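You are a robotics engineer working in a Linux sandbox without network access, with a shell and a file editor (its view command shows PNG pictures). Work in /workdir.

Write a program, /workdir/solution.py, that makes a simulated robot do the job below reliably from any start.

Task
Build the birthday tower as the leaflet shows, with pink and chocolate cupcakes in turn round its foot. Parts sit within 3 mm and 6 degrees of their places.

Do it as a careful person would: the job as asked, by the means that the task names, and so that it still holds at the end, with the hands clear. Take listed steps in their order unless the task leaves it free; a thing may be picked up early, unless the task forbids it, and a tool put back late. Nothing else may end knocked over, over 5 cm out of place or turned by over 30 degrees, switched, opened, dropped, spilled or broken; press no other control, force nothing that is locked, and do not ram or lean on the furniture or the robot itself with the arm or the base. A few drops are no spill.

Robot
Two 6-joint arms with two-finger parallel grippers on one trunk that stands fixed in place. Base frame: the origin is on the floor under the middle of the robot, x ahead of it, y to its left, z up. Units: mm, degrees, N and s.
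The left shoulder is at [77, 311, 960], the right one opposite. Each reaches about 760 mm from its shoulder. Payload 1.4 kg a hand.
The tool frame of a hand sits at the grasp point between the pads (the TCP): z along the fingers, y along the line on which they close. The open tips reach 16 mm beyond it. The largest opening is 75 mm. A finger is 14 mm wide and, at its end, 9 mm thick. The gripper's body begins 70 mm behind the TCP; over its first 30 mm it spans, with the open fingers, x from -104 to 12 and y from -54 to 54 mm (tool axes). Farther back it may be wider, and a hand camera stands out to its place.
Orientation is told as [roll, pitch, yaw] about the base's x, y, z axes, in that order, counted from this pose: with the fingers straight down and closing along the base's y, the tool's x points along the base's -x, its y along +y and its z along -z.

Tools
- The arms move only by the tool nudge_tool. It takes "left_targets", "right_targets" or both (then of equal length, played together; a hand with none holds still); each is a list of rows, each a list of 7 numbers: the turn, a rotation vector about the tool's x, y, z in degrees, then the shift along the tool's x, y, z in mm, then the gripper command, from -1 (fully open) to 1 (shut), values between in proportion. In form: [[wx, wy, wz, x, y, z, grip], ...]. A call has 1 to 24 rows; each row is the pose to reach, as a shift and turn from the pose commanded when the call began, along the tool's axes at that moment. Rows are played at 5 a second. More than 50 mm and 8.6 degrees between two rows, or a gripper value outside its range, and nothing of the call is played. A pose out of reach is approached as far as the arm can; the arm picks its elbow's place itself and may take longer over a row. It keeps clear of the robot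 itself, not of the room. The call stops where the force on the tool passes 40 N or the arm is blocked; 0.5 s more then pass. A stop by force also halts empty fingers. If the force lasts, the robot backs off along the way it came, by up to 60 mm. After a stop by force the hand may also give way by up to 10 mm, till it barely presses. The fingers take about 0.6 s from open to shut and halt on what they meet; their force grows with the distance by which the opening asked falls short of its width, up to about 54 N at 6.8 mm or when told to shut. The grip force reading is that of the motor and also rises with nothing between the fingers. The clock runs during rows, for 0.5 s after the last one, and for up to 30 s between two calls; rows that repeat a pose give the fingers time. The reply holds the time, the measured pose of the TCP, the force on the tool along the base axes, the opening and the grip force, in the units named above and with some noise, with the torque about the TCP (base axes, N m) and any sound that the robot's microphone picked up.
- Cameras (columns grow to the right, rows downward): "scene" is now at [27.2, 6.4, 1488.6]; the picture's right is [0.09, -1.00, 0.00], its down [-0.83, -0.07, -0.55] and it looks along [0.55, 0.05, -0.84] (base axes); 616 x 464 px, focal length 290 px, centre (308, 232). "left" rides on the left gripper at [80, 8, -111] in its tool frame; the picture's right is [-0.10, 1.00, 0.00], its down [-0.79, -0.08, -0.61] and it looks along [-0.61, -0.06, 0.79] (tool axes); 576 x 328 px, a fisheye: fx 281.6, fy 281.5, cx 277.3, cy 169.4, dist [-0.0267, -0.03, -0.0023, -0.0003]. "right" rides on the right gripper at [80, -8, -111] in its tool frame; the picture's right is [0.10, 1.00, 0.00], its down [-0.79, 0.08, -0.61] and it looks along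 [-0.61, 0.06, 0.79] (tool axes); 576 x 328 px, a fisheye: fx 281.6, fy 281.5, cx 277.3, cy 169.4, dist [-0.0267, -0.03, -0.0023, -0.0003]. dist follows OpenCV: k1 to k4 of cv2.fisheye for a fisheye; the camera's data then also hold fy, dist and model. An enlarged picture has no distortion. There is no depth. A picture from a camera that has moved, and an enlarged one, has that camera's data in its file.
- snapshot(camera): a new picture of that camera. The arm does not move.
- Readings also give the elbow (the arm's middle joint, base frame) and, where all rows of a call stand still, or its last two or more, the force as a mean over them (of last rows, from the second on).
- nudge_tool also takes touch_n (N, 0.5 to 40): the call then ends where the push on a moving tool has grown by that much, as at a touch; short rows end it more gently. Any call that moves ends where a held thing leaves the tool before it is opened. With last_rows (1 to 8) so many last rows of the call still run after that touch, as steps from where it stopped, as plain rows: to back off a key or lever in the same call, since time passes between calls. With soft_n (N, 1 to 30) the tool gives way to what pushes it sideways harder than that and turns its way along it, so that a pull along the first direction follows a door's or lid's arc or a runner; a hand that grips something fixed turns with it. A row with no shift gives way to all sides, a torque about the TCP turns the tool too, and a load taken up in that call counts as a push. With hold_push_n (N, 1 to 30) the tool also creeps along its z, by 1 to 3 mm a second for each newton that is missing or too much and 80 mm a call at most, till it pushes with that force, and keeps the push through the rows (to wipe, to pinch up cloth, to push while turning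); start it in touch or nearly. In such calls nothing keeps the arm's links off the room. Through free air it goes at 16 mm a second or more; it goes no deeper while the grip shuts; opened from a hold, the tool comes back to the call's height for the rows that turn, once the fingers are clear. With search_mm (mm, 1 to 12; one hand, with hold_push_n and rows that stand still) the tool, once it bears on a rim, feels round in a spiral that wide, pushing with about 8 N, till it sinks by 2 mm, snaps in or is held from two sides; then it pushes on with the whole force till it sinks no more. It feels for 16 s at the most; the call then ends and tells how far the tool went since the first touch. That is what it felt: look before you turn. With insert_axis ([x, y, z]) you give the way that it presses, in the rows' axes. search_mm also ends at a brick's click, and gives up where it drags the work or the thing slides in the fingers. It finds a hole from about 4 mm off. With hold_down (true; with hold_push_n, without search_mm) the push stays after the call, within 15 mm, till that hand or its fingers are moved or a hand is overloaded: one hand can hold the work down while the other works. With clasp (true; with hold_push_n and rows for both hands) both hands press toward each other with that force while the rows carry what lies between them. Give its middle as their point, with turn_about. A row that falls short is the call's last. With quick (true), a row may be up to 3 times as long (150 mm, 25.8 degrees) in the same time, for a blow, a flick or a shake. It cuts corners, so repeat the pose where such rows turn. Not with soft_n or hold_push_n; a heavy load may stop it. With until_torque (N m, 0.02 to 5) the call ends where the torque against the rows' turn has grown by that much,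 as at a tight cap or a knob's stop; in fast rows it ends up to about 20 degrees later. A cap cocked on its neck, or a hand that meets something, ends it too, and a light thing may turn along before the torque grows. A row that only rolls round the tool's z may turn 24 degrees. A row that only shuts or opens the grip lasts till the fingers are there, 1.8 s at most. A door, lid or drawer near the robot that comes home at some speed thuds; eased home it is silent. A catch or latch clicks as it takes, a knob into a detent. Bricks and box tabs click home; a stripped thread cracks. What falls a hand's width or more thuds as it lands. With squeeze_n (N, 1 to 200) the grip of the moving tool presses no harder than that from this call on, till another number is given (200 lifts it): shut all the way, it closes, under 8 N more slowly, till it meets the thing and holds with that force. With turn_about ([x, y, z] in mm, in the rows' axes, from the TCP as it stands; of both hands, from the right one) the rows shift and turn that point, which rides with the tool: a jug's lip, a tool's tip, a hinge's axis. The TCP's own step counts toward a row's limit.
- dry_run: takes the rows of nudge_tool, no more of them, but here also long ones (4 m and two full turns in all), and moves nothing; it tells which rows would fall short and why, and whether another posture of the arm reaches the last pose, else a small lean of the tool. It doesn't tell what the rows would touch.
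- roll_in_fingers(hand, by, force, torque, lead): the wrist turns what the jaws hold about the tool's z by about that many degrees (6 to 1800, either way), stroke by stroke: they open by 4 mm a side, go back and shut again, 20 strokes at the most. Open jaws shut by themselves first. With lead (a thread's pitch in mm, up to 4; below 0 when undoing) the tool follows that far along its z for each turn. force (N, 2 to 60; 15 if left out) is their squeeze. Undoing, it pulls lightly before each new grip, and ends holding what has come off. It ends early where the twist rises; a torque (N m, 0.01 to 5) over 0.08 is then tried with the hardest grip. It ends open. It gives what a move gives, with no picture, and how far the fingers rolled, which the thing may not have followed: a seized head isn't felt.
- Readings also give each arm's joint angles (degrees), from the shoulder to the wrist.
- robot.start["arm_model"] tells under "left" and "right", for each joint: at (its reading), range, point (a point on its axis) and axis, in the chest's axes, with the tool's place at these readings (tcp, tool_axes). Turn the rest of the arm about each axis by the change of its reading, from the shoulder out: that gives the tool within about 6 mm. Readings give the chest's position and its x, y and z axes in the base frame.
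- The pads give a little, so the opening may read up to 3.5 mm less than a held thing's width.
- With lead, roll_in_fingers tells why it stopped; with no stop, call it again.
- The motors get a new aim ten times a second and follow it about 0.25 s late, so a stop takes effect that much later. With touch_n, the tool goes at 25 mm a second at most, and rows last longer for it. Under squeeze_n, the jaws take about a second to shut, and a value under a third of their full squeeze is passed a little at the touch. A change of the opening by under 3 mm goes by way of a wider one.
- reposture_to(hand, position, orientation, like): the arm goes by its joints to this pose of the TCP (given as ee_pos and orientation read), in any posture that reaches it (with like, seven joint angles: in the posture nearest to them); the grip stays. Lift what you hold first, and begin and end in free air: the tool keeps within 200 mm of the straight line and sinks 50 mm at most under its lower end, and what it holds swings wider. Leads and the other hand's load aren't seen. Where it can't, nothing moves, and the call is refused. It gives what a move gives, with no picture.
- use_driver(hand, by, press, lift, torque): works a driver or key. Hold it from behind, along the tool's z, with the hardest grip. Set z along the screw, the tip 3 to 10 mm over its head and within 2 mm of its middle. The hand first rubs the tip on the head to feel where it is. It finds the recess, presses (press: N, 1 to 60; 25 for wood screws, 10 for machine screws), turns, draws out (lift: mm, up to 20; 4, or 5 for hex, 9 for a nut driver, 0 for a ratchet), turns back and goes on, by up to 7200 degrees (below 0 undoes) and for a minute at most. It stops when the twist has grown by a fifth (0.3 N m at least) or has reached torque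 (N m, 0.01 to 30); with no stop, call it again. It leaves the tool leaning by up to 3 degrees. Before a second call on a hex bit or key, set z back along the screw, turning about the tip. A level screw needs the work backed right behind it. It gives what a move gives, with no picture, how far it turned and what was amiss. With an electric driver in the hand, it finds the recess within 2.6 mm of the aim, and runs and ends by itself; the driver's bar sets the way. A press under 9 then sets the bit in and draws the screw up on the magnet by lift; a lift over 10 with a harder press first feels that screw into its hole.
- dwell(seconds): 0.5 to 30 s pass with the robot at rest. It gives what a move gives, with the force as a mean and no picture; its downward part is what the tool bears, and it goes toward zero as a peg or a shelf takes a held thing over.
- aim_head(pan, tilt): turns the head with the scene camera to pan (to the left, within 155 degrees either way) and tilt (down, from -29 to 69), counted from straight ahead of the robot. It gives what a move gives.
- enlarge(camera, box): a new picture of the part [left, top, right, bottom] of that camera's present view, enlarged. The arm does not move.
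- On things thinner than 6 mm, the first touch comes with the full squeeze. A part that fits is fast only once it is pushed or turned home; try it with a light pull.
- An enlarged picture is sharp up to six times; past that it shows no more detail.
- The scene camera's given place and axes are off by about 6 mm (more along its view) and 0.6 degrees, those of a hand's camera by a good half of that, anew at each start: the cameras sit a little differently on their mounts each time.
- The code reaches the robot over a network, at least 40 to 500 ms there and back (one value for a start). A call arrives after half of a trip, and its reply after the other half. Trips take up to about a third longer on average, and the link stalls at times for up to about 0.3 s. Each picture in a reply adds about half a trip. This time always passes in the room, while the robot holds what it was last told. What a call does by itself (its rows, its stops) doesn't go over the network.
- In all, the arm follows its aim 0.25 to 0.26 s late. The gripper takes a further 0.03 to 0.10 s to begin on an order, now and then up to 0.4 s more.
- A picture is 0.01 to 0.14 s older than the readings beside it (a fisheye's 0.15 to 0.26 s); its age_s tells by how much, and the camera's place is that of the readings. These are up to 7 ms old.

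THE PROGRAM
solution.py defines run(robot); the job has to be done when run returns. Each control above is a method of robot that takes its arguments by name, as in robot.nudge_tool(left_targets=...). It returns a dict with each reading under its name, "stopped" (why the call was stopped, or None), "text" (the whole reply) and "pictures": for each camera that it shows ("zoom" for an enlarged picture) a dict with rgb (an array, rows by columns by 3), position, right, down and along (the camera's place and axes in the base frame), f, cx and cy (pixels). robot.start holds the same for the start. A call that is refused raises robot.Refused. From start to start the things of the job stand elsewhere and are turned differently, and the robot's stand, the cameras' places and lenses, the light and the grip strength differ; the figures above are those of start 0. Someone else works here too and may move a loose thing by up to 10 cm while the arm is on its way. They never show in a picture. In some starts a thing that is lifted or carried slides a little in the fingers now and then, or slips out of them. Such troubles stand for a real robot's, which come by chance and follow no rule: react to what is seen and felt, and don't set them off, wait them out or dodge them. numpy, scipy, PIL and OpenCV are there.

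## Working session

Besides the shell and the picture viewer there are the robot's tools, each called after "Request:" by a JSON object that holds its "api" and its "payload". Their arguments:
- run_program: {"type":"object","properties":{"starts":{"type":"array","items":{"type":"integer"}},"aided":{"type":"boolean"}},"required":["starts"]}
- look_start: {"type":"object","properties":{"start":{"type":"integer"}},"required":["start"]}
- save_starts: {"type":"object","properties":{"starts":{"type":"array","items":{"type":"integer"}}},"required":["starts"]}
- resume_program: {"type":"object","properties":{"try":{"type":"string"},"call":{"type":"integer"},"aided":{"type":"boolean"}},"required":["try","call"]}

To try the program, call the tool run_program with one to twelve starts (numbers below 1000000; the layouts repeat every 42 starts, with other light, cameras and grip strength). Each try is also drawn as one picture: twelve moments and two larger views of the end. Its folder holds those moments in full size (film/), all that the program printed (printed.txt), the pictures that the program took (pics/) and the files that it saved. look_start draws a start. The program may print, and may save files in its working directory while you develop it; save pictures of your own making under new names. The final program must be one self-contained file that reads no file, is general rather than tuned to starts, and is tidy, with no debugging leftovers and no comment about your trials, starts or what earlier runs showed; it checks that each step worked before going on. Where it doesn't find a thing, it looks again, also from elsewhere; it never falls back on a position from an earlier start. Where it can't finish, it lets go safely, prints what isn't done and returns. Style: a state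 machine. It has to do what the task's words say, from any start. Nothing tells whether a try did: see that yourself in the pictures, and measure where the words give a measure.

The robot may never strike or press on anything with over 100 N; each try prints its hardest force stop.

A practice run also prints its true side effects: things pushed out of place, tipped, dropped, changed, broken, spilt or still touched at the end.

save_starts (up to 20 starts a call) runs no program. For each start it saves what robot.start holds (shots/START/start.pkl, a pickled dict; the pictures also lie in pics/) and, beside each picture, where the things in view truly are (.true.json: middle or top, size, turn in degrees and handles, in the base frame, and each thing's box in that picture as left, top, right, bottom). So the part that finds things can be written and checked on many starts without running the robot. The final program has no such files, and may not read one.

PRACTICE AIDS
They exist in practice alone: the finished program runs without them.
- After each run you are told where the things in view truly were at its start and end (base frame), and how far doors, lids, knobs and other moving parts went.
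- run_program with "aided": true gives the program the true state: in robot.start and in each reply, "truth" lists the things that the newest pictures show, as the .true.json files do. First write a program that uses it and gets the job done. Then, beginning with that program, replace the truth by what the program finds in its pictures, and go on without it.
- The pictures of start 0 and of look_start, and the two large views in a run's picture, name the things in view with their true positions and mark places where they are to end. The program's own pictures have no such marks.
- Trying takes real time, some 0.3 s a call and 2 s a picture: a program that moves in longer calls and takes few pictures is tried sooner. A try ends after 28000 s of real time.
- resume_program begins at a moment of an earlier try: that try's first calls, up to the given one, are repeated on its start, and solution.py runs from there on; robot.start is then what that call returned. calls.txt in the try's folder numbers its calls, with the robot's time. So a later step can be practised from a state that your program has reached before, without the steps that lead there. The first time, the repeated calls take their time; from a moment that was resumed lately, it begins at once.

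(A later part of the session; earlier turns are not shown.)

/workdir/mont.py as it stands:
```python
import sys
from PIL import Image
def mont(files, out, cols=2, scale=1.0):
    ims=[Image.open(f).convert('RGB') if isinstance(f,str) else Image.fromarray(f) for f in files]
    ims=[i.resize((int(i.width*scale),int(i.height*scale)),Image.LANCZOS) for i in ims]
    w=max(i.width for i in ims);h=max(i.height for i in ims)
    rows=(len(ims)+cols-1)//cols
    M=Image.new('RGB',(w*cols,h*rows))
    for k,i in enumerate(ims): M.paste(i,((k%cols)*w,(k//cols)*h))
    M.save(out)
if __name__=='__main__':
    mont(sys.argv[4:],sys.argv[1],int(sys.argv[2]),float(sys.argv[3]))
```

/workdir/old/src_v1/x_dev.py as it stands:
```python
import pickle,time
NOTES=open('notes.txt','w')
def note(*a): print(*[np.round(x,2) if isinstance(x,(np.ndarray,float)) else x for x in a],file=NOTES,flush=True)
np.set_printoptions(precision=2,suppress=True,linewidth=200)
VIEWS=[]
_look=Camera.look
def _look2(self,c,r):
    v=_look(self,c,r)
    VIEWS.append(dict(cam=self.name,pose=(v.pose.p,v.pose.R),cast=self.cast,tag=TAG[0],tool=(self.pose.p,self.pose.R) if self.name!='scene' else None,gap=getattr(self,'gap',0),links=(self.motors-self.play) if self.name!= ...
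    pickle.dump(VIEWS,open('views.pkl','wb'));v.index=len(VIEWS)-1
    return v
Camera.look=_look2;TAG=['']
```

```bash
cd /workdir && cat src/g_job.py
```

```text
# ---------------------------------------------------------------- the job

STANDOFF = 50.0         # an empty hand pauses this far back along its fingers
HOVER = 12.0            # a carried part pauses this far over the mouth of its seat
SECTOR = 62.0           # rings this far round from the arm's side of the stand are in easy reach


def backed(pose, distance=STANDOFF):
    return pose + -distance * pose.R[:, 2]


def withdrawn(tool, kind):
    """Where the open hand is clear of the part that it has set down."""
    return tool @ Pose([-25, 0, 0]) if kind is CAKE else backed(tool)


def levelled(tool):
    """The same tool pose with one finger straight over the other."""
    return Pose(tool.p, swing(tool.R[:, 1] * np.sign(tool.R[2, 1])) @ tool.R)


def holds(kind):
    """The ways to grip a part, as lists of tool poses in its frame that differ only in heading."""
    if kind is CAKE:
        return [[Pose(UP * kind.waist, lean(heading, pitch, roll)) @ Pose([-67.5, 0, 0]) for heading in range(0, 360, 5)]
                for roll in (90, -90) for pitch in range(60, 81, 5)]
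    depth = 5 if kind.width > 30 else 2
    return [[Pose(UP * kind.waist, lean(heading, pitch)) @ Pose(-depth * UP) for heading in range(0, 360, 9)]
            for pitch in range(20, 51, 5)]


def awkwardness(arm, tool, kind):
    """A small cost for twisting the hand out of the arm's plane or off the part's best lean."""
    heading = bearing(np.cross(tool.R[:, 1], UP))
    pitch = np.degrees(np.arccos(-tool.R[2, 2]))
    return 0.02 * abs(wrap(heading - bearing(tool.p - arm.base))) + 0.1 * abs(pitch - kind.pitch)


class Job:
    """The state machine: each state is a method that returns the next one."""

    def __init__(self, robot):
        self.robot, self.gauge = robot, Gauge()
        self.arms = {name: Arm(robot, self.gauge, name) for name in ('left', 'right')}
        self.layout, self.scene = Layout(self.gauge), None
        self.arm = self.part = self.seat = self.held = self.hold = self.turning = None
        self.berth, self.parked = None, set()

    def run(self, state=None):
        state, setbacks = state or self.survey, 0
        while state:
            try:
                mark(self, state)
                state = state()
            except Setback as setback:
                print(f'Setback: {setback}.')
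                note('SETBACK', setback)
                setbacks += 1
                state = self.recover if setbacks < MAX_SETBACKS else None

    # ---- moves

    def travel(self, arm, goal):
        balls = hand_balls(arm.gap)
        if self.held and arm is self.arm:
            balls = np.r_[balls, self.part.balls(self.held)]
        self.parked.discard(arm)
        arm.move(*route(arm, goal, balls, self.layout.blocks()), speed=130 if self.held else 200)

    def park(self, *arms):
        for arm in set(arms) - self.parked:
            side = np.sign(arm.base[1])
            pose = Pose([240, 540 * side, 1020], lean(45 * side, 15))
            if self.layout.parts:
                self.travel(arm, pose)
            if not (self.held and arm is self.arm):
                arm.rehome(pose)
            self.parked.add(arm)

    def use(self, name):
        self.arm = self.arms[name]
        self.park(*(arm for arm in self.arms.values() if arm is not self.arm))
        return self.arm

    def sight_stand(self, camera, view, reach=0, turns=(0,)):
        """Fits the stand near where it is believed to be, and learns from the fit."""
        guess, slack, model = self.gauge.stand(), [30, 30, 30, 6, 6, 10], self.layout.among_seated(stand_model)
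        guesses = sweep(self.layout.hide(view), model, guess, reach, 4, turns, 4) if reach else [guess]
        sighting = best_sighting(view, model, guesses, slack, (20, 14, 10, 8, 6, 4, 3) if reach else (10, 7, 5))
        sighting = Sighting(view, model, sighting.pose, slack)
        note('stand', camera.name, sighting.share, guess.step_to(sighting.pose))
        if sighting.share < 0.45:
            raise Setback('the stand is not where it was')
        camera.learn_stand(sighting)
        return sighting.pose

    # ---- states

    def survey(self):
        """Finds the stand and every loose part with the head's camera."""
        self.park(*self.arms.values())
        if not self.scene:
            self.robot.aim_head(pan=0, tilt=55)
            self.scene = Camera(self.robot, self.gauge, 'scene', self.robot.snapshot(camera='scene')['pictures']['scene'])
        view, layout, known = self.scene.panorama(), self.layout, self.gauge.stand()
        stand = spot_stand(view, layout.among_seated(stand_model), known.yaw)
        if not stand:
            raise Setback('the stand is not to be seen')
        note('survey stand', stand.share, known.step_to(stand.pose))
        if norm((stand.pose.p - known.p)[:2]) > 12 or abs(wrap(stand.pose.yaw - known.yaw)) > 3:
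            self.gauge.shift_stand(stand.pose, 50)
        self.scene.learn_stand(stand)
        view.pose = self.scene.eye()
        parts = layout.seated(*STEPS)
        for part in parts:
            view.cover(part.kind.hull(layout.pose(part)))
        for kind in STEPS:
            missing = len(layout.vacant(kind)) - bool(self.held and self.part.kind is kind)
            found = [s for s in spot(view, kind, WORKSPACE + UP * kind.rest)
                     if norm((s.pose.p - stand.pose.p)[:2]) > STAND_RADIUS] if missing else []
            note('survey', kind.name, missing, *[(round(s.share, 2), s.pose.p.round()) for s in found])
            parts += [Part(kind, upright(*s.pose.p[:2], kind.rest, s.pose.yaw)) for s in found[:missing]]
            if len(found) < missing:
                raise Setback(f'a {kind.name} is not to be seen')
        layout.parts = parts
        if not layout.seated(*STEPS) and not self.held:
            layout.note_fixtures(view)
            self.berth = layout.berth()
        return self.carry if self.held else self.choose if self.arms['right'].calibrated else self.calibrate

    def calibrate(self):
        """Shows the stand to a hand's camera from several sides, and from over the hand's parts."""
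        arm = self.use(next(name for name, arm in self.arms.items() if not arm.calibrated))
        centre, side = self.gauge.stand().p, np.sign(arm.base[1])
        parts = np.mean([part.pose.p for part in self.layout.parts if part.kind.hand == arm.name], 0)
        ahead, across = bearing(centre - arm.base), bearing(centre - parts)
        views = [(ahead, 20, 910, 60), (ahead - 45 * side, 35, 880, 60), (ahead + 40 * side, 30, 890, 60),
                 (ahead, 20, 860, 190), (across, 20, 910, 230)]
        for index, (heading, pitch, height, distance) in enumerate(views):
            poses = [Pose(centre * [1, 1, 0] + UP * (height + rise) - (distance + back) * radial(heading + twist),
                          lean(heading + twist, pitch))
                     for twist in (0, 15 * side, 30 * side) for back in range(0, 180, 20) for rise in (0, 30, 60)]
            clear, room = assess(arm, np.array([p.p for p in poses]), np.array([p.R for p in poses]),
                                 hand_balls(arm.gap), self.layout.blocks())
            fit = np.flatnonzero((clear > 40) & (room > 8))
            if len(fit):
                self.travel(arm, poses[fit[0]])
                self.sight_stand(arm, arm.look(centre, 125), 24 if index else 48, (0,) if index else range(-6, 7, 3))
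            if not index and not arm.learn_fingers():
                raise Setback(f'the {arm.name} fingertips do not stand out')
        arm.calibrated = True
        note(self.gauge.state)
        return self.survey if self.arms['right'].calibrated else self.calibrate

    def choose(self):
        """Decides on the next move of the leaflet's steps."""
        layout = self.layout
        kind = next((kind for kind in STEPS if layout.vacant(kind)), None)
        if kind is None:
            return self.finish
        self.turning = self.plan_turn(kind)
        self.use('left' if self.turning else kind.hand)
        if self.turning:
            return self.turn
        self.plan_transfer(kind)
        return self.fetch_cake if kind is CAKE else self.fetch

    def ring_angles(self, rings):
        """How far round these rings lie from the side of the stand that faces the left arm."""
        stand = self.gauge.stand()
        return wrap(stand.yaw + bearing(rings) - bearing(self.arms['left'].base - stand.p))

    def plan_turn(self, kind):
        """The empty ring by which to move the stand and the angle to turn it by, if that is called for."""
        layout = self.layout
        rings = np.concatenate([flavour.seats[layout.vacant(flavour)] for flavour in (PINK, CHOCOLATE)])
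        angles = self.ring_angles(rings)
        handles = np.flatnonzero(abs(angles) <= SECTOR + 8)
        if not len(handles):
            return None
        if kind is PILLAR:
            if layout.seated(PILLAR) or norm(self.berth - self.gauge.stand().p) < 35:
                return None
            return rings[abs(angles).argmin()], 0.0
        wanted = self.ring_angles(kind.seats[layout.vacant(kind)])
        if len(rings) == 1:
            turns = [goal - angles[0] for goal in range(-45, 46, 5)]
            *worth, now = (worth for worth, _ in self.plan_cake(*turns, 0))
            eased = np.convolve(np.pad(worth, 2, 'wrap'), np.ones(5) / 5, 'valid') - 0.005 * np.abs(turns)
            return (rings[0], turns[eased.argmax()]) if now < eased.max() - 2 or abs(angles[0]) > SECTOR else None
        if (abs(wanted) <= SECTOR).any() and len(handles) > 1:
            return None

        def worth(option):
            beyond = np.sort(np.maximum(abs(wrap(wanted + option[1])) - 47, 0))[:2]
            return -beyond.sum() - 0.5 * beyond[0] - 0.05 * abs(option[1])

        return max(((rings[handle], goal - angles[handle]) for handle in handles for goal in range(-60, 61, 5)), key=worth)

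    def turn(self):
        """Grips an empty ring and slides or turns the stand by it."""
        arm, (ring, angle), stand = self.arm, self.turning, self.gauge.stand()
        goal = upright(*self.berth, stand.yaw + angle)
        stages = [Pose(*stage) for stage in zip(*between(stand, goal, np.linspace(0, 1, int(abs(angle) / 12) + 2)))]
        options = [(twist, pitch) for twist in range(-40, 41, 10) for pitch in range(10, 41, 10)]
        grips = [Pose(ring + UP * 1.5, lean(bearing(-ring) + twist, pitch)) @ Pose([-3, 0, -16]) for twist, pitch in options]
        fixed = self.layout.blocks(*self.layout.seated(*STEPS))[2 + len(self.layout.vacant(PILLAR)):]
        worth = np.minimum(
            merit(arm, [[stand @ grip + UP * 8, backed(stand @ grip)] for grip in grips], 62, self.layout.blocks()),
            merit(arm, [[stage @ grip for stage in stages] + [backed(goal @ grip)] for grip in grips], 62, fixed))
        best = (worth - np.abs(options) @ [0.02, 0.03]).argmax()
        note('turn', ring, angle, goal.p, options[best], worth[best])
        if worth[best] < 0:
            raise Setback('the stand cannot be turned from here')
        grip = grips[best]
        arm.set_gap(62)
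        self.travel(arm, backed(stand @ grip))
        stand = self.sight_stand(arm, arm.look(stand.p, 125), 8)
        arm.move(stand @ grip + UP * 7, speed=70)
        arm.settle(stand @ grip, tolerance=1.5)
        arm.set_gap(0)
        note('ring gap', arm.gap)
        if abs(arm.gap - 48) > 4:
            raise Setback('the fingers missed the ring')
        grip = stand.inv() @ arm.pose
        try:
            ticks = np.linspace(0, 1, int(max(abs(angle) / 4, norm(goal.p - stand.p) / 8)) + 4)[1:]
            path = [Pose(*stage) @ grip for stage in zip(*between(stand, goal, ticks ** 2 * (3 - 2 * ticks)))]
            arm.follow([arm.solve(pose.p, pose.R)[0] for pose in path], free=False)
            arm.relax()
        finally:
            arm.set_gap(62)
            self.gauge.shift_stand(arm.pose @ grip.inv(), 10)
        note('lag', goal.step_to(self.gauge.stand()))
        arm.move(backed(arm.pose + UP * 10), speed=70)
        self.sight_stand(arm, arm.look(self.gauge.stand().p, 125), 40, range(-24, 25, 4))
        return self.choose

    def plan_cake(self, *turns):
        """For each of these turns of the stand, the best grip on the cake with its worth."""
        arm, layout, stand = self.arms['right'], self.layout, self.gauge.stand()
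        part, seat = layout.loose(CAKE)[0], Pose(stand.p + CAKE.seats[0])
        blocks, best = layout.blocks(part), [(-np.inf, None)] * len(turns)
        for family in holds(CAKE):
            picks, places = [part.pose @ hold for hold in family], [seat @ levelled(hold) for hold in family]
            pick = merit(arm, [[tool, backed(tool, 65), tool + UP * 60] for tool in picks], 40, blocks)
            place = merit(arm, [[tool, withdrawn(tool, CAKE), tool + UP * 30] for tool in places], 14, blocks) + 2
            for index, quarter in product(range(len(turns)), range(4)):
                both = np.minimum(pick, np.roll(place, -round((stand.yaw + turns[index]) / 5) - 18 * quarter))
                worth = both.max() * (1 + 0.6 * family[0].R[2, 2])
                if worth > best[index][0]:
                    best[index] = worth, family[both.argmax()]
        return best

    def plan_transfer(self, kind):
        """Chooses a part, a seat and a grip that suits both."""
        arm, layout = self.arm, self.layout
        support, seats = layout.support(kind), layout.vacant(kind)
        if kind is CAKE:
            self.part, self.seat, (worth, self.hold) = layout.loose(kind)[0], 0, self.plan_cake(0)[0]
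            note('cake plan', worth, bearing((self.part.pose @ self.hold).R[:, 2]), self.hold.R[2])
            if worth < 0:
                raise Setback('no grip on the cake has room')
            return
        if kind.hand == 'left':
            angles = dict(zip(seats, self.ring_angles(kind.seats[seats])))
            near = [seat for seat in seats if abs(angles[seat]) <= SECTOR] or seats
            self.seat = min(near, key=lambda seat: (((seat + 1) % 4 in seats) + ((seat - 1) % 4 in seats), abs(angles[seat])))
        else:
            self.seat = max(seats, key=lambda seat: norm(support @ kind.seats[seat] - arm.base))
        target, families = support @ Pose(kind.seats[self.seat]), holds(kind)
        lift = UP * (kind.plunge + HOVER)

        def ratings(pose, blocks):
            for family in families:
                tools = [pose @ hold for hold in family]
                worth = merit(arm, [[tool, backed(tool), tool + lift] for tool in tools], kind.gaps, blocks)
                eyes = np.array([backed(tool) @ arm.mount.p for tool in tools])
                hidden = hiddenness(eyes, pose @ np.outer([0.3, 1, 1.7], kind.middle), blocks)
                yield worth, 6 * hidden + [awkwardness(arm, tool, kind) for tool in tools]

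        places, options = list(ratings(target, layout.blocks())), []
        for part in layout.loose(kind):
            for family, (pick, cost), (place, extra) in zip(families, ratings(part.pose, layout.blocks(part)), places):
                first, second = (pick - cost).argmax(), (place - extra).argmax()
                worth = min(pick[first], place[second])
                options.append((worth - cost[first] - extra[second] - 0.01 * part.pose.p[0], worth, part, family[first]))
        _, worth, self.part, self.hold = max(options, key=lambda option: option[0])
        note('plan', kind.name, self.part.pose.p, self.seat, worth, np.degrees(np.arccos(-self.hold.R[2, 2])))
        if worth < 0:
            raise Setback(f'no grip on a {kind.name} has room')

    def fetch(self):
        """Looks at the part from close by, grips it and lifts it out."""
        arm, part, kind = self.arm, self.part, self.part.kind
        arm.set_gap(kind.gaps[1])
        self.travel(arm, backed(part.pose @ self.hold))
        view = arm.look(part.pose @ kind.middle, 70)
        guesses = sweep(view, kind.model, part.pose, 22, 2)
        sighting = best_sighting(view, kind.model, guesses, [8, 8, 3, 0.3, 0.3, 10])
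        note('part', sighting.share, part.pose.step_to(sighting.pose))
        if sighting.share < 0.45:
            raise Setback(f'the {kind.name} is not where it was')
        moved, part.pose = norm(sighting.pose.p - part.pose.p) > 9, Pose(sighting.pose.p, part.pose.R)
        if moved:
            return self.choose
        tool = part.pose @ self.hold
        arm.move(backed(tool, 12), tool, speed=70)
        arm.settle(tool, tolerance=1.2)
        arm.set_gap(0, kind.squeeze)
        note('gap', arm.gap, arm.pose.step_to(tool))
        if not kind.grips(arm.gap):
            raise Setback(f'the fingers missed the {kind.name}')
        self.layout.parts.remove(part)
        self.held = arm.pose.inv() @ part.pose
        self.held.p[1] -= (self.held @ (UP * kind.waist))[1]
        arm.move(arm.pose + UP * (kind.plunge + HOVER), speed=50)
        return self.carry

    def fetch_cake(self):
        """Slips the fingers along the rim of the cake's plate, pinches it and lifts the cake."""
        arm, part, dip = self.arm, self.part, -self.hold.R[2, 2]
        gap = 14 + 60 * dip
        arm.set_gap(gap)
        self.travel(arm, backed(part.pose @ self.hold, 65))
        view = arm.look(arm.pose @ [35, 0, 50], 80)
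        sighting = best_sighting(view, cake_model, sweep(view, cake_model, part.pose, 12, 2), [4, 4, 3, 0.3, 0.3, 0.5], (12, 8, 5, 3))
        note('part', sighting.share, part.pose.step_to(sighting.pose))
        if sighting.share < 0.45:
            raise Setback('the cake is not where it was')
        part.pose = Pose(sighting.pose.p, part.pose.R)
        tool = part.pose @ self.hold + UP * -14 * dip
        arm.move(backed(tool, 62), tool, speed=60)
        arm.settle(tool, tolerance=1.2)
        arm.set_gap(0)
        note('closing', arm.gap, tool.step_to(arm.pose))
        if not CAKE.grips(arm.gap):
            raise Setback('the fingers missed the plate')
        self.layout.parts.remove(part)
        self.held = levelled(self.hold).inv()
        arm.load = CAKE_WEIGHT, self.held @ CAKE.middle
        arm.move(tool + UP * 60, speed=30)
        note('lifted', arm.gap, tool.step_to(arm.pose), arm.sag)
        return self.carry

    def sight_held(self, view):
        """Finds how the part sits in the fingers now; it may have slid or swung between them."""
        arm, kind, tool = self.arm, self.part.kind, self.arm.pose
        if not kind.grips(arm.gap):
            raise Setback(f'the {kind.name} slipped out')
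        model = gripped(kind.model, self.held, arm.gap / kind.width if kind.soft else 1)
        axes, droop = np.kron(np.eye(2), tool.R), 4 if kind is CAKE else 0.8

        def slack(slide, turn):
            return axes @ np.diag(np.square([slide, 0.6, slide, droop, turn, droop])) @ axes.T

        sighting = Sighting(view, model, tool, slack(1, 1.5), (12, 8, 5, 3, 2))
        note('held', sighting.share, tool.step_to(sighting.pose) @ axes, arm.gap)
        if sighting.share < 0.75 or norm(sighting.pose.p - tool.p) > 2:
            guesses = sweep(view, model, tool, 16, 2, range(-42, 43, 3), 5, tool.R[:, [2, 0, 1]])
            slid = best_sighting(view, model, guesses + [sighting.pose], slack(3, 4), (12, 8, 5, 3, 2))
            note('slid', slid.share, tool.step_to(slid.pose) @ axes)
            sighting = slid if slid.share > sighting.share + 0.06 else sighting
        if sighting.share < 0.4:
            raise Setback(f'the {kind.name} is not to be seen in the fingers')
        # The picture tells the part's direction far better than its distance, and slides go downward.
        ray, shift = (tool.p - view.pose.p) / norm(tool.p - view.pose.p), sighting.pose.p - tool.p
        firmness = ray / np.square([1, 1, 1 + norm(np.cross(shift, ray))])
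        seen = sighting.pose + -ray * (firmness @ shift) / (firmness @ ray + 0.08)
        note('in hand', tool.step_to(seen))
        self.held = tool.inv() @ seen @ self.held

    def carry(self):
        """Brings the part over its seat, with the hand on the side that has most room."""
        arm, kind, layout = self.arm, self.part.kind, self.layout
        target = layout.support(kind) @ Pose(kind.seats[self.seat])
        tools = [target @ upright(0, 0, 0, yaw) @ self.held.inv() for yaw in range(0, 360, 90 if kind is CAKE else 2)]
        lift = UP * (kind.plunge + HOVER)
        worth = merit(arm, [[tool, withdrawn(tool, kind), tool + lift] for tool in tools], kind.gaps, layout.blocks())
        best = (worth - [awkwardness(arm, tool, kind) for tool in tools]).argmax()
        self.travel(arm, tools[best] + lift)
        return self.insert

    def sight_seat(self, view):
        """Where the seat is, as a view of the hand's camera shows it."""
        arm, kind, layout = self.arm, self.part.kind, self.layout
        view.cover(kind.hull(arm.pose @ self.held))
        if kind is CANDLE:
            cake = layout.seated(CAKE)[0]
            model = layout.among_seated(cake_model, cake.pose, *layout.seated(PILLAR, PINK, CHOCOLATE, CAKE))
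            support = Sighting(view, model, layout.pose(cake), [3, 3, 2, 0.4, 0.4, 3], (12, 8, 5, 3, 2))
            note('cake', support.share, layout.pose(cake).step_to(support.pose))
            support = support.pose
        else:
            support = self.sight_stand(arm, view)
        return arm.eye() @ view.pose.inv() @ support @ Pose(kind.seats[self.seat])

    def sight_cake(self):
        """Finds the carried cake and the stand under it with the head's camera."""
        arm, tool = self.arm, self.arm.pose
        if not CAKE.grips(arm.gap):
            raise Setback('the cake slipped out')
        view, model = self.scene.look(self.gauge.stand().p + UP * 60, 150), gripped(cake_model, self.held)
        guesses = sweep(view, model, tool, 16, 2, range(-21, 22, 3))
        sighting = best_sighting(view, model, guesses, [9, 9, 0.05, 2, 2, 9])
        note('above', sighting.share, tool.step_to(sighting.pose))
        if sighting.share < 0.45:
            raise Setback('the cake is not to be seen in the fingers')
        self.held = tool.inv() @ sighting.pose @ self.held
        view.cover(CAKE.hull(tool @ self.held))
        stand = self.sight_stand(self.scene, view)
        ray = stand.p - view.pose.p
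        return upright(*stand.p + ray * (DECK - stand.p[2]) / ray[2], stand.yaw) @ Pose(CAKE.seats[0])

    def insert(self):
        """Lines the part up with its seat as a camera shows both, and sets it down."""
        arm, kind = self.arm, self.part.kind
        for attempt in range(5):
            if kind is CAKE:
                seat = self.sight_cake()
            else:
                view = arm.look(arm.pose @ self.held.p, 70)
                self.sight_held(view)
                before, seat = self.sight_grip(view), self.sight_seat(view)
            pose = arm.pose @ self.held
            note('seat', pose.p - seat.p, pose.tilt)
            turn = seat.R @ rot(UP * 90 * round(wrap(pose.yaw - seat.yaw) / 90)) if kind is CAKE else swing(pose.R[:, 2]) @ pose.R
            target = Pose(seat.p, turn) @ self.held.inv()
            aim = target + radial(bearing(target.R[:, 2]) + [0, 0, 180, 0, 90][attempt]) * 2.0 * (attempt > 1)
            tip = self.held @ (UP * kind.bodies[0][1])
            arm.move(aim + UP * (kind.plunge + 3), speed=50)
            arm.settle(aim + UP * (kind.plunge + 2.2), tip, 0.7)
            arm.move(aim + UP * (-1 if kind.soft else -3), speed=22, free=False)
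            miss = arm.pose @ tip - target @ tip
            note('insert', miss, arm.pose.step_to(target)[3:])
            if miss[2] < 0.45 * kind.plunge and norm(miss[:2]) < 4.5:
                if kind is CAKE:
                    return self.release
                after = self.sight_grip(arm.look(arm.pose @ self.held.p, 70))
                note('grip', before, after)
                if after[0] > before[0] - 0.2 and after[1] - before[1] < 0.35 * kind.plunge:
                    return self.release
            arm.move(arm.pose + UP * (kind.plunge + HOVER - miss[2]), speed=40, free=False)
        raise Setback(f'the {kind.name} does not go into its seat')

    def sight_grip(self, view):
        """How well the held part shows where it should, and how far it has ridden up in the fingers."""
        kind, tool = self.part.kind, self.arm.pose
        model = gripped(sunk(kind.model), self.held, self.arm.gap / kind.width if kind.soft else 1)
        sighting = Sighting(view, model, tool, [0.7, 0.7, 4, 2, 2, 0.5], (12, 8, 5, 3, 2))
        return sighting.share, (sighting.pose.p - tool.p)[2]

    def release(self):
        """Lets go, draws back and checks how the part stands."""
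        arm, part, kind, layout = self.arm, self.part, self.part.kind, self.layout
        if arm.load:
            arm.load, arm.sag = None, np.zeros(6)
        arm.relax()
        arm.set_gap(kind.gaps[1])
        seat = layout.support(kind) @ Pose(kind.seats[self.seat])
        turn = rot(UP * 90 * round(wrap((arm.pose @ self.held).yaw - seat.yaw) / 90))
        part.seat, part.pose, self.held = self.seat, self.gauge.stand().inv() @ seat @ Pose(R=turn), None
        layout.parts.append(part)
        arm.move(withdrawn(arm.pose, kind), speed=50)
        pose = layout.pose(part)
        model = sunk(kind.model) if kind.soft else kind.model
        camera = self.scene if kind is CAKE else arm
        sighting = Sighting(camera.look(pose @ kind.middle, max(70, 1.5 * kind.radius)), model, pose, [3, 3, 1.5, 2, 2, 5])
        note('placed', sighting.share, pose.step_to(sighting.pose))
        return self.choose

    def recover(self):
        """Backs the hand out of the work, with what it still holds, so that all can be looked at anew."""
        arm = self.arm
        if self.held and not self.part.kind.grips(arm.gap):
            self.held = arm.load = None
        if self.held:
            arm.move(arm.pose + UP * 25, speed=50)
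        elif arm and arm not in self.parked:
            arm.set_gap(min(arm.gap + 15, arm.OPENING))
            arm.move(backed(arm.pose, 30), speed=50)
        return self.survey

    def finish(self):
        self.park(*self.arms.values())


MAX_SETBACKS = 5


def run(robot):
    Job(robot).run()
```

```bash
cd /workdir && cat src/x_dev.py && cat devlib.py && cat tmp/st.py tmp/v1.py && ls runs | tail -40 && ls shots
```

```text
# ---- development hooks
import pickle,time,traceback,io,os
NOTES=open('notes.txt','w');CALLS=[0,0.];T0=time.time();RESUME=None;VERBOSE=None
def note(*a): print(CALLS[0],'%.0f'%CALLS[1],*[np.round(x,2) if isinstance(x,(np.ndarray,float)) else x for x in a],file=NOTES,flush=True)
np.set_printoptions(precision=2,suppress=True,linewidth=220,legacy='1.25')
VIEWS=[];JOB=[None];STATES={}
def freeze(o,memo):
    if isinstance(o,Kind):return ('kind',o.name)
    if isinstance(o,_Spy):return ('robot',)
    if callable(o) and hasattr(o,'__self__'):return ('state',o.__name__)
    if isinstance(o,dict):return ('dict',[(freeze(k,memo),freeze(v,memo)) for k,v in o.items()]) if 'rgb' not in o else ('lens',{**o,'rgb':o['rgb'].shape})
    if isinstance(o,(list,tuple,set)):return (type(o).__name__,[freeze(v,memo) for v in o])
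    if type(o).__name__ in globals() and isinstance(globals()[type(o).__name__],type) and hasattr(o,'__dict__'):
        if id(o) in memo:return ('ref',id(o))
        memo[id(o)]=o;return ('obj',type(o).__name__,id(o),{k:freeze(v,memo) for k,v in o.__dict__.items()})
    return ('raw',o.copy() if isinstance(o,np.ndarray) else o)
def thaw(t,memo,robot):
    k=t[0]
    if k=='kind':return next(x for x in (PILLAR,PINK,CHOCOLATE,CAKE,CANDLE) if x.name==t[1])
    if k=='robot':return robot
    if k=='state':return getattr(memo['job'],t[1])
    if k=='dict':return {thaw(a,memo,robot):thaw(b,memo,robot) for a,b in t[1]}
    if k=='lens':return {**t[1],'rgb':np.zeros(t[1]['rgb'],'u1')}
    if k in('list','tuple','set'):return {'list':list,'tuple':tuple,'set':set}[k](thaw(v,memo,robot) for v in t[1])
    if k=='ref':return memo[t[1]]
    if k=='obj':
        o=memo[t[2]]=object.__new__(globals()[t[1]]);memo.setdefault('job',o)
        for a,v in t[3].items():setattr(o,a,thaw(v,memo,robot))
        return o
    return t[1].copy() if isinstance(t[1],np.ndarray) else t[1]
def restore(run,call,robot=None,index=0):
    name,t=pickle.load(open(f'/workdir/runs/{run}/states.pkl','rb'))[call][index];j=thaw(t,{},robot);return j,name
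def mark(job,state):
    note('STATE',state.__name__);STATES.setdefault(CALLS[0],[]).append((state.__name__,freeze(job,{})))
def dump():
    pickle.dump(STATES,open('states.pkl','wb'));pickle.dump(VIEWS,open('views.pkl','wb'))
def _keep(self,v,tag):
    j=JOB[0]
    VIEWS.append(dict(cam=self.name,call=CALLS[0],pose=(v.pose.p,v.pose.R),cast=self.cast,tag=tag,lens={**v.lens,'rgb':cv2.imencode('.png' if tag!='pano' else '.jpg',np.clip(v.lens['rgb'],0,255).astype('u1'))[1]},job=freeze(j,{})))
    return v
_look=Camera.look;_pano=Camera.panorama
Camera.look=lambda self,*a,**k:_keep(self,_look(self,*a,**k),'')
Camera.panorama=lambda self,*a,**k:_keep(self,_pano(self,*a,**k),'pano')
class _Spy:
    def __init__(s,r):s.r=r;s.start=r.start;s.Refused=r.Refused
    def __getattr__(s,n):
        f=getattr(s.r,n)
        def g(**k):
            r=f(**k);CALLS[0]+=1;CALLS[1]=r.get('time',CALLS[1]);s.last=r
            for line in r.get('text','').split('\n'):
                if line and not line.startswith(('time','left_','right_','chest ','head pan','left joints allow','right joints allow','taken')) and 'times; it has' not in line:note('TEXT',line[:300])
            if r.get('stopped'):note('STOPPED',r['stopped'])
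            if VERBOSE and n=='nudge_tool':note(' '.join(l for l in r['text'].split('\n') if l.startswith(VERBOSE)))
            return r
        return g
_settle=Arm.settle
def _settle2(self,goal,point=ORIGIN,*a,**k):
    n=CALLS[0];e=goal@point-self.pose@point;_settle(self,goal,point,*a,**k);note('  settle',CALLS[0]-n,e,goal@point-self.pose@point,self.pose.step_to(goal)[3:])
Arm.settle=_settle2
def run(robot):
    spy=_Spy(robot);first=None
    if RESUME:
        JOB[0],name=restore(RESUME[0],RESUME[1],spy,*RESUME[2:]);CALLS[0]=RESUME[1];first=getattr(JOB[0],name)
        if 'patch' in globals():patch(JOB[0])
        for arm in JOB[0].arms.values():
            if arm.name+'_ee_pos' in robot.start:arm.read(robot.start)
    else:JOB[0]=Job(spy)
    try:
        if 'experiment' in globals():experiment(JOB[0])
        else:JOB[0].run(first)
    except Exception:note(traceback.format_exc());raise
    finally:dump()
    note('real',time.time()-T0,'cpu',time.process_time())
import pickle,glob,sys,time,os
for _f in sorted(glob.glob('/workdir/src/[a-k]_*.py')): exec(compile(open(_f).read(),_f,'exec'))
from dev import *
from mont import mont
np.set_printoptions(precision=2,suppress=True,linewidth=200)
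def start(s): return pickle.load(open(f'/workdir/shots/{s}/start.pkl','rb'))
def tool_read(r,side): return Pose(r[side+'_ee_pos'],Rotation.from_euler('xyz',r[side+'_orientation'],degrees=True).as_matrix()@FINGERS_DOWN)
def draw(view,sights,k=1,rgb=None,rad=1.2):
    im=cv2.resize(view.lens['rgb'] if rgb is None else rgb,None,fx=k,fy=k,interpolation=cv2.INTER_CUBIC)
    for s in sights:
        u=view.project(s.pose@s.outline.points)
        for p,m,o in zip(u,s.met,view.shows(u)):
            if o: cv2.circle(im,tuple(int(x) for x in (p*k+(k-1)/2)*16),int(16*rad),(0,255,0) if m else (255,0,0),-1,cv2.LINE_AA,4)
    return im
def crop(im,view,pts,k=1,pad=25):
    u=view.project(np.array(pts))*k;a=np.maximum(u.min(0)-pad,0).astype(int);b=(u.max(0)+pad).astype(int)
    return im[a[1]:b[1],a[0]:b[0]]
_d=open('/workdir/src/x_dev.py').read()
exec(_d[_d.index('def freeze'):_d.index('def mark')]);exec(_d[_d.index('class _Spy'):_d.index('_settle=')])
def note(*a): print(*[np.round(x,2) if isinstance(x,(np.ndarray,float)) else x for x in a])
def views(run): return {v['call']:v for v in pickle.load(open(f'/workdir/runs/{run}/views.pkl','rb'))}
def mkview(d,fingers=True):
    j=thaw(d['job'],{},None)
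    v=View({**d['lens'],'rgb':cv2.imdecode(d['lens']['rgb'],1)},Pose(*d['pose']),d['cast'])
    if d['cam']!='scene' and fingers:
        a=j.arms[d['cam']]
        for side in (-1,1):v.cover(a.pose@((FINGER_HULL+[0,a.gap/2,0])*[1,side,1]))
    return v,j
PANOS=[0,4,6,11,12,15,17,18,5,8,9,2]
def pano(s):
    d=pickle.load(open(f'/workdir/runs/011_start{s}/pano.pkl','rb'));im=d['pic']['rgb']+1.;tiles=[im[j*464:j*464+464,i*616:i*616+616] for j in range(2) for i in range(3)]
    for k in (0,2,3,4,5):tiles[k]*=np.median(tiles[k-3][-1]/tiles[k][0] if k>2 else tiles[1][:,-(k>0)]/tiles[k][:,-(k==0)])
    d['pic']['rgb']=np.clip(im,0,255).astype('u1');return View(d['pic'],camera_pose(d['pic']),d['cast']),d['t0']
def pano2(s):
    f=f'/workdir/tmp/pose{s}.pkl';v,T=pano(s)
    if not os.path.exists(f):
        S=spot_stand(v);t=T[0];tp=upright(*t['centre'][:2],DECK,S.pose.yaw-wrap(S.pose.yaw-t['yaw'],90))
        P=tp@S.pose.inv()@v.pose;pickle.dump((P.p,P.R),open(f,'wb'))
    v.pose=Pose(*pickle.load(open(f,'rb')));return v,T
class _R:
    def __init__(s,st):s.start=st
def fakejob(s):
    f=f'/workdir/tmp/job{s}.pkl'
    v,T=pano2(s);j=Job(_R(start(s)));L=j.layout
    if not os.path.exists(f):
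        S=spot_stand(v);P={k.name:[(x.pose.p,x.pose.yaw) for x in spot(v,k,WORKSPACE+UP*k.rest) if norm((x.pose.p-S.pose.p)[:2])>127][:len(k.seats)] for k in STEPS}
        pickle.dump(((S.pose.p,S.pose.yaw),P),open(f,'wb'))
    S,P=pickle.load(open(f,'rb'));j.gauge.shift_stand(upright(*S[0],S[1]),1)
    for k in STEPS:L.parts+=[Part(k,upright(*p[:2],k.rest,y)) for p,y in P[k.name]]
    L.note_fixtures(v);j.berth=L.berth();return j,v
def scatter(x,y,c,W=600,H=450):
    im=np.full((H,W,3),255,'u1');x=np.array(x,float);y=np.array(y,float)
    fx=lambda v:int(50+(v-x.min())/(np.ptp(x)+1e-9)*(W-70));fy=lambda v:int(H-30-(v-y.min())/(np.ptp(y)+1e-9)*(H-50))
    for t in np.linspace(0,1,6):
        a=x.min()+t*np.ptp(x);b=y.min()+t*np.ptp(y)
        cv2.line(im,(fx(a),0),(fx(a),H-25),(220,)*3);cv2.line(im,(45,fy(b)),(W,fy(b)),(220,)*3)
        cv2.putText(im,'%.3g'%a if abs(a)<100 else '%.0f'%a,(fx(a)-15,H-8),0,0.4,(0,0,0));cv2.putText(im,'%.3g'%b if abs(b)<100 else '%.0f'%b,(2,fy(b)+4),0,0.4,(0,0,0))
    for a,b,k in zip(x,y,c):cv2.circle(im,(fx(a),fy(b)),3,[(0,160,0),(255,0,0),(0,0,255),(0,0,0),(255,140,0)][int(k)],-1)
    return im
import sys,re,numpy as np
def arr(l):return [np.array(x.split(),float) for x in re.findall(r'\[([^\]]*)\]',l)]
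for d in sys.argv[1:]:
    print('==',d);kind='';n=0;row=[]
    for l in open(d+'/notes.txt'):
        w=l.split()
        if len(w)<3:continue
        if w[2]=='plan' or w[2:4]==['cake','plan']:
            if row:print('  ',*row) if flag else None
            row=[w[0],w[3][:5],'p'+w[-1]];flag=False;n=0
        elif w[2]=='part':
            a=arr(l)[0];row.append('part%s/%.0f'%(w[3],np.linalg.norm(a[:3])));flag|=float(w[3])<0.65 or np.linalg.norm(a[:3])>8
        elif w[2]=='held':row.append('h'+w[3]);flag|=float(w[3])<0.6
        elif w[2:4]==['in','hand']:
            a=arr(l)[0]
            if np.linalg.norm(a[:3])>2.5 or np.linalg.norm(a[3:])>6:row.append('SLID'+str(a.round(1)));flag=True
        elif w[2]=='insert':n+=1;row.append('I'+str(arr(l)[0].round(1)));flag|=n>1
        elif w[2]=='grip':row.append('g'+str(np.round([float(x) for x in re.findall(r'-?\d+\.\d+(?:e-?\d+)?',l.split('grip')[1])],1)))
        elif w[2]=='placed':a=arr(l)[0];row.append('pl%s/%.1f'%(w[3],np.linalg.norm(a[:2])));flag|=float(w[3])<0.65 or np.linalg.norm(a[:2])>3
        elif w[2]=='SETBACK' and 'not to be seen' not in l:row.append('SB:'+' '.join(w[3:9]));flag=True
    if row and flag:print('  ',*row)
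import sys;sys.path.insert(0,'/workdir')
from devlib import *
run=sys.argv[1];V=views(run);ims=[]
for c in map(int,sys.argv[2:]):
    v,j=mkview(V[c]);a=j.arms.get(V[c]['cam'],j.arm)
    im=v.lens['rgb'].copy()
    st=j.gauge.stand()
    o=Outline(v,stand_model,st)
    for p in o.pixels:cv2.circle(im,tuple(int(x) for x in p*16),14,(255,255,0),-1,cv2.LINE_AA,4)
    if j.held:
        k=j.part.kind;o=Outline(v,gripped(k.model,j.held,a.gap/k.width if k.soft else 1),a.pose)
        for p in o.pixels:cv2.circle(im,tuple(int(x) for x in p*16),18,(0,255,0),-1,cv2.LINE_AA,4)
    cv2.putText(im,str(c),(5,20),0,0.7,(255,255,0),2);ims.append(im)
    print(c,im.shape,a.joints())
h=max(i.shape[0] for i in ims);w=max(i.shape[1] for i in ims);n=3
ims=[np.pad(i,((0,h-i.shape[0]),(0,w-i.shape[1]),(0,0))) for i in ims];ims+=[ims[0]*0]*(-len(ims)%n)
cv2.imwrite('/workdir/tmp/o.png',np.vstack([np.hstack(ims[i:i+n]) for i in range(0,len(ims),n)])[...,::-1])
011_start9
012_start2
013_start2
014_start2
015_start2
016_start2
017_start2
017_start8
018_start2
019_start2
020_start0
020_start2
021_start2
022_start2
023_start2
024_start2
025_start2
026_start2
027_start2
028_start2
029_start0
029_start11
029_start4
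029_start6
030_start2
031_start0
031_start1
031_start10
031_start11
031_start12
031_start3
031_start4
031_start5
031_start6
031_start7
031_start8
031_start9
032_start2
033_start12
034_start12
0
1
10
11
12
13
14
15
16
17
18
19
2
3
4
5
6
7
8
9
```

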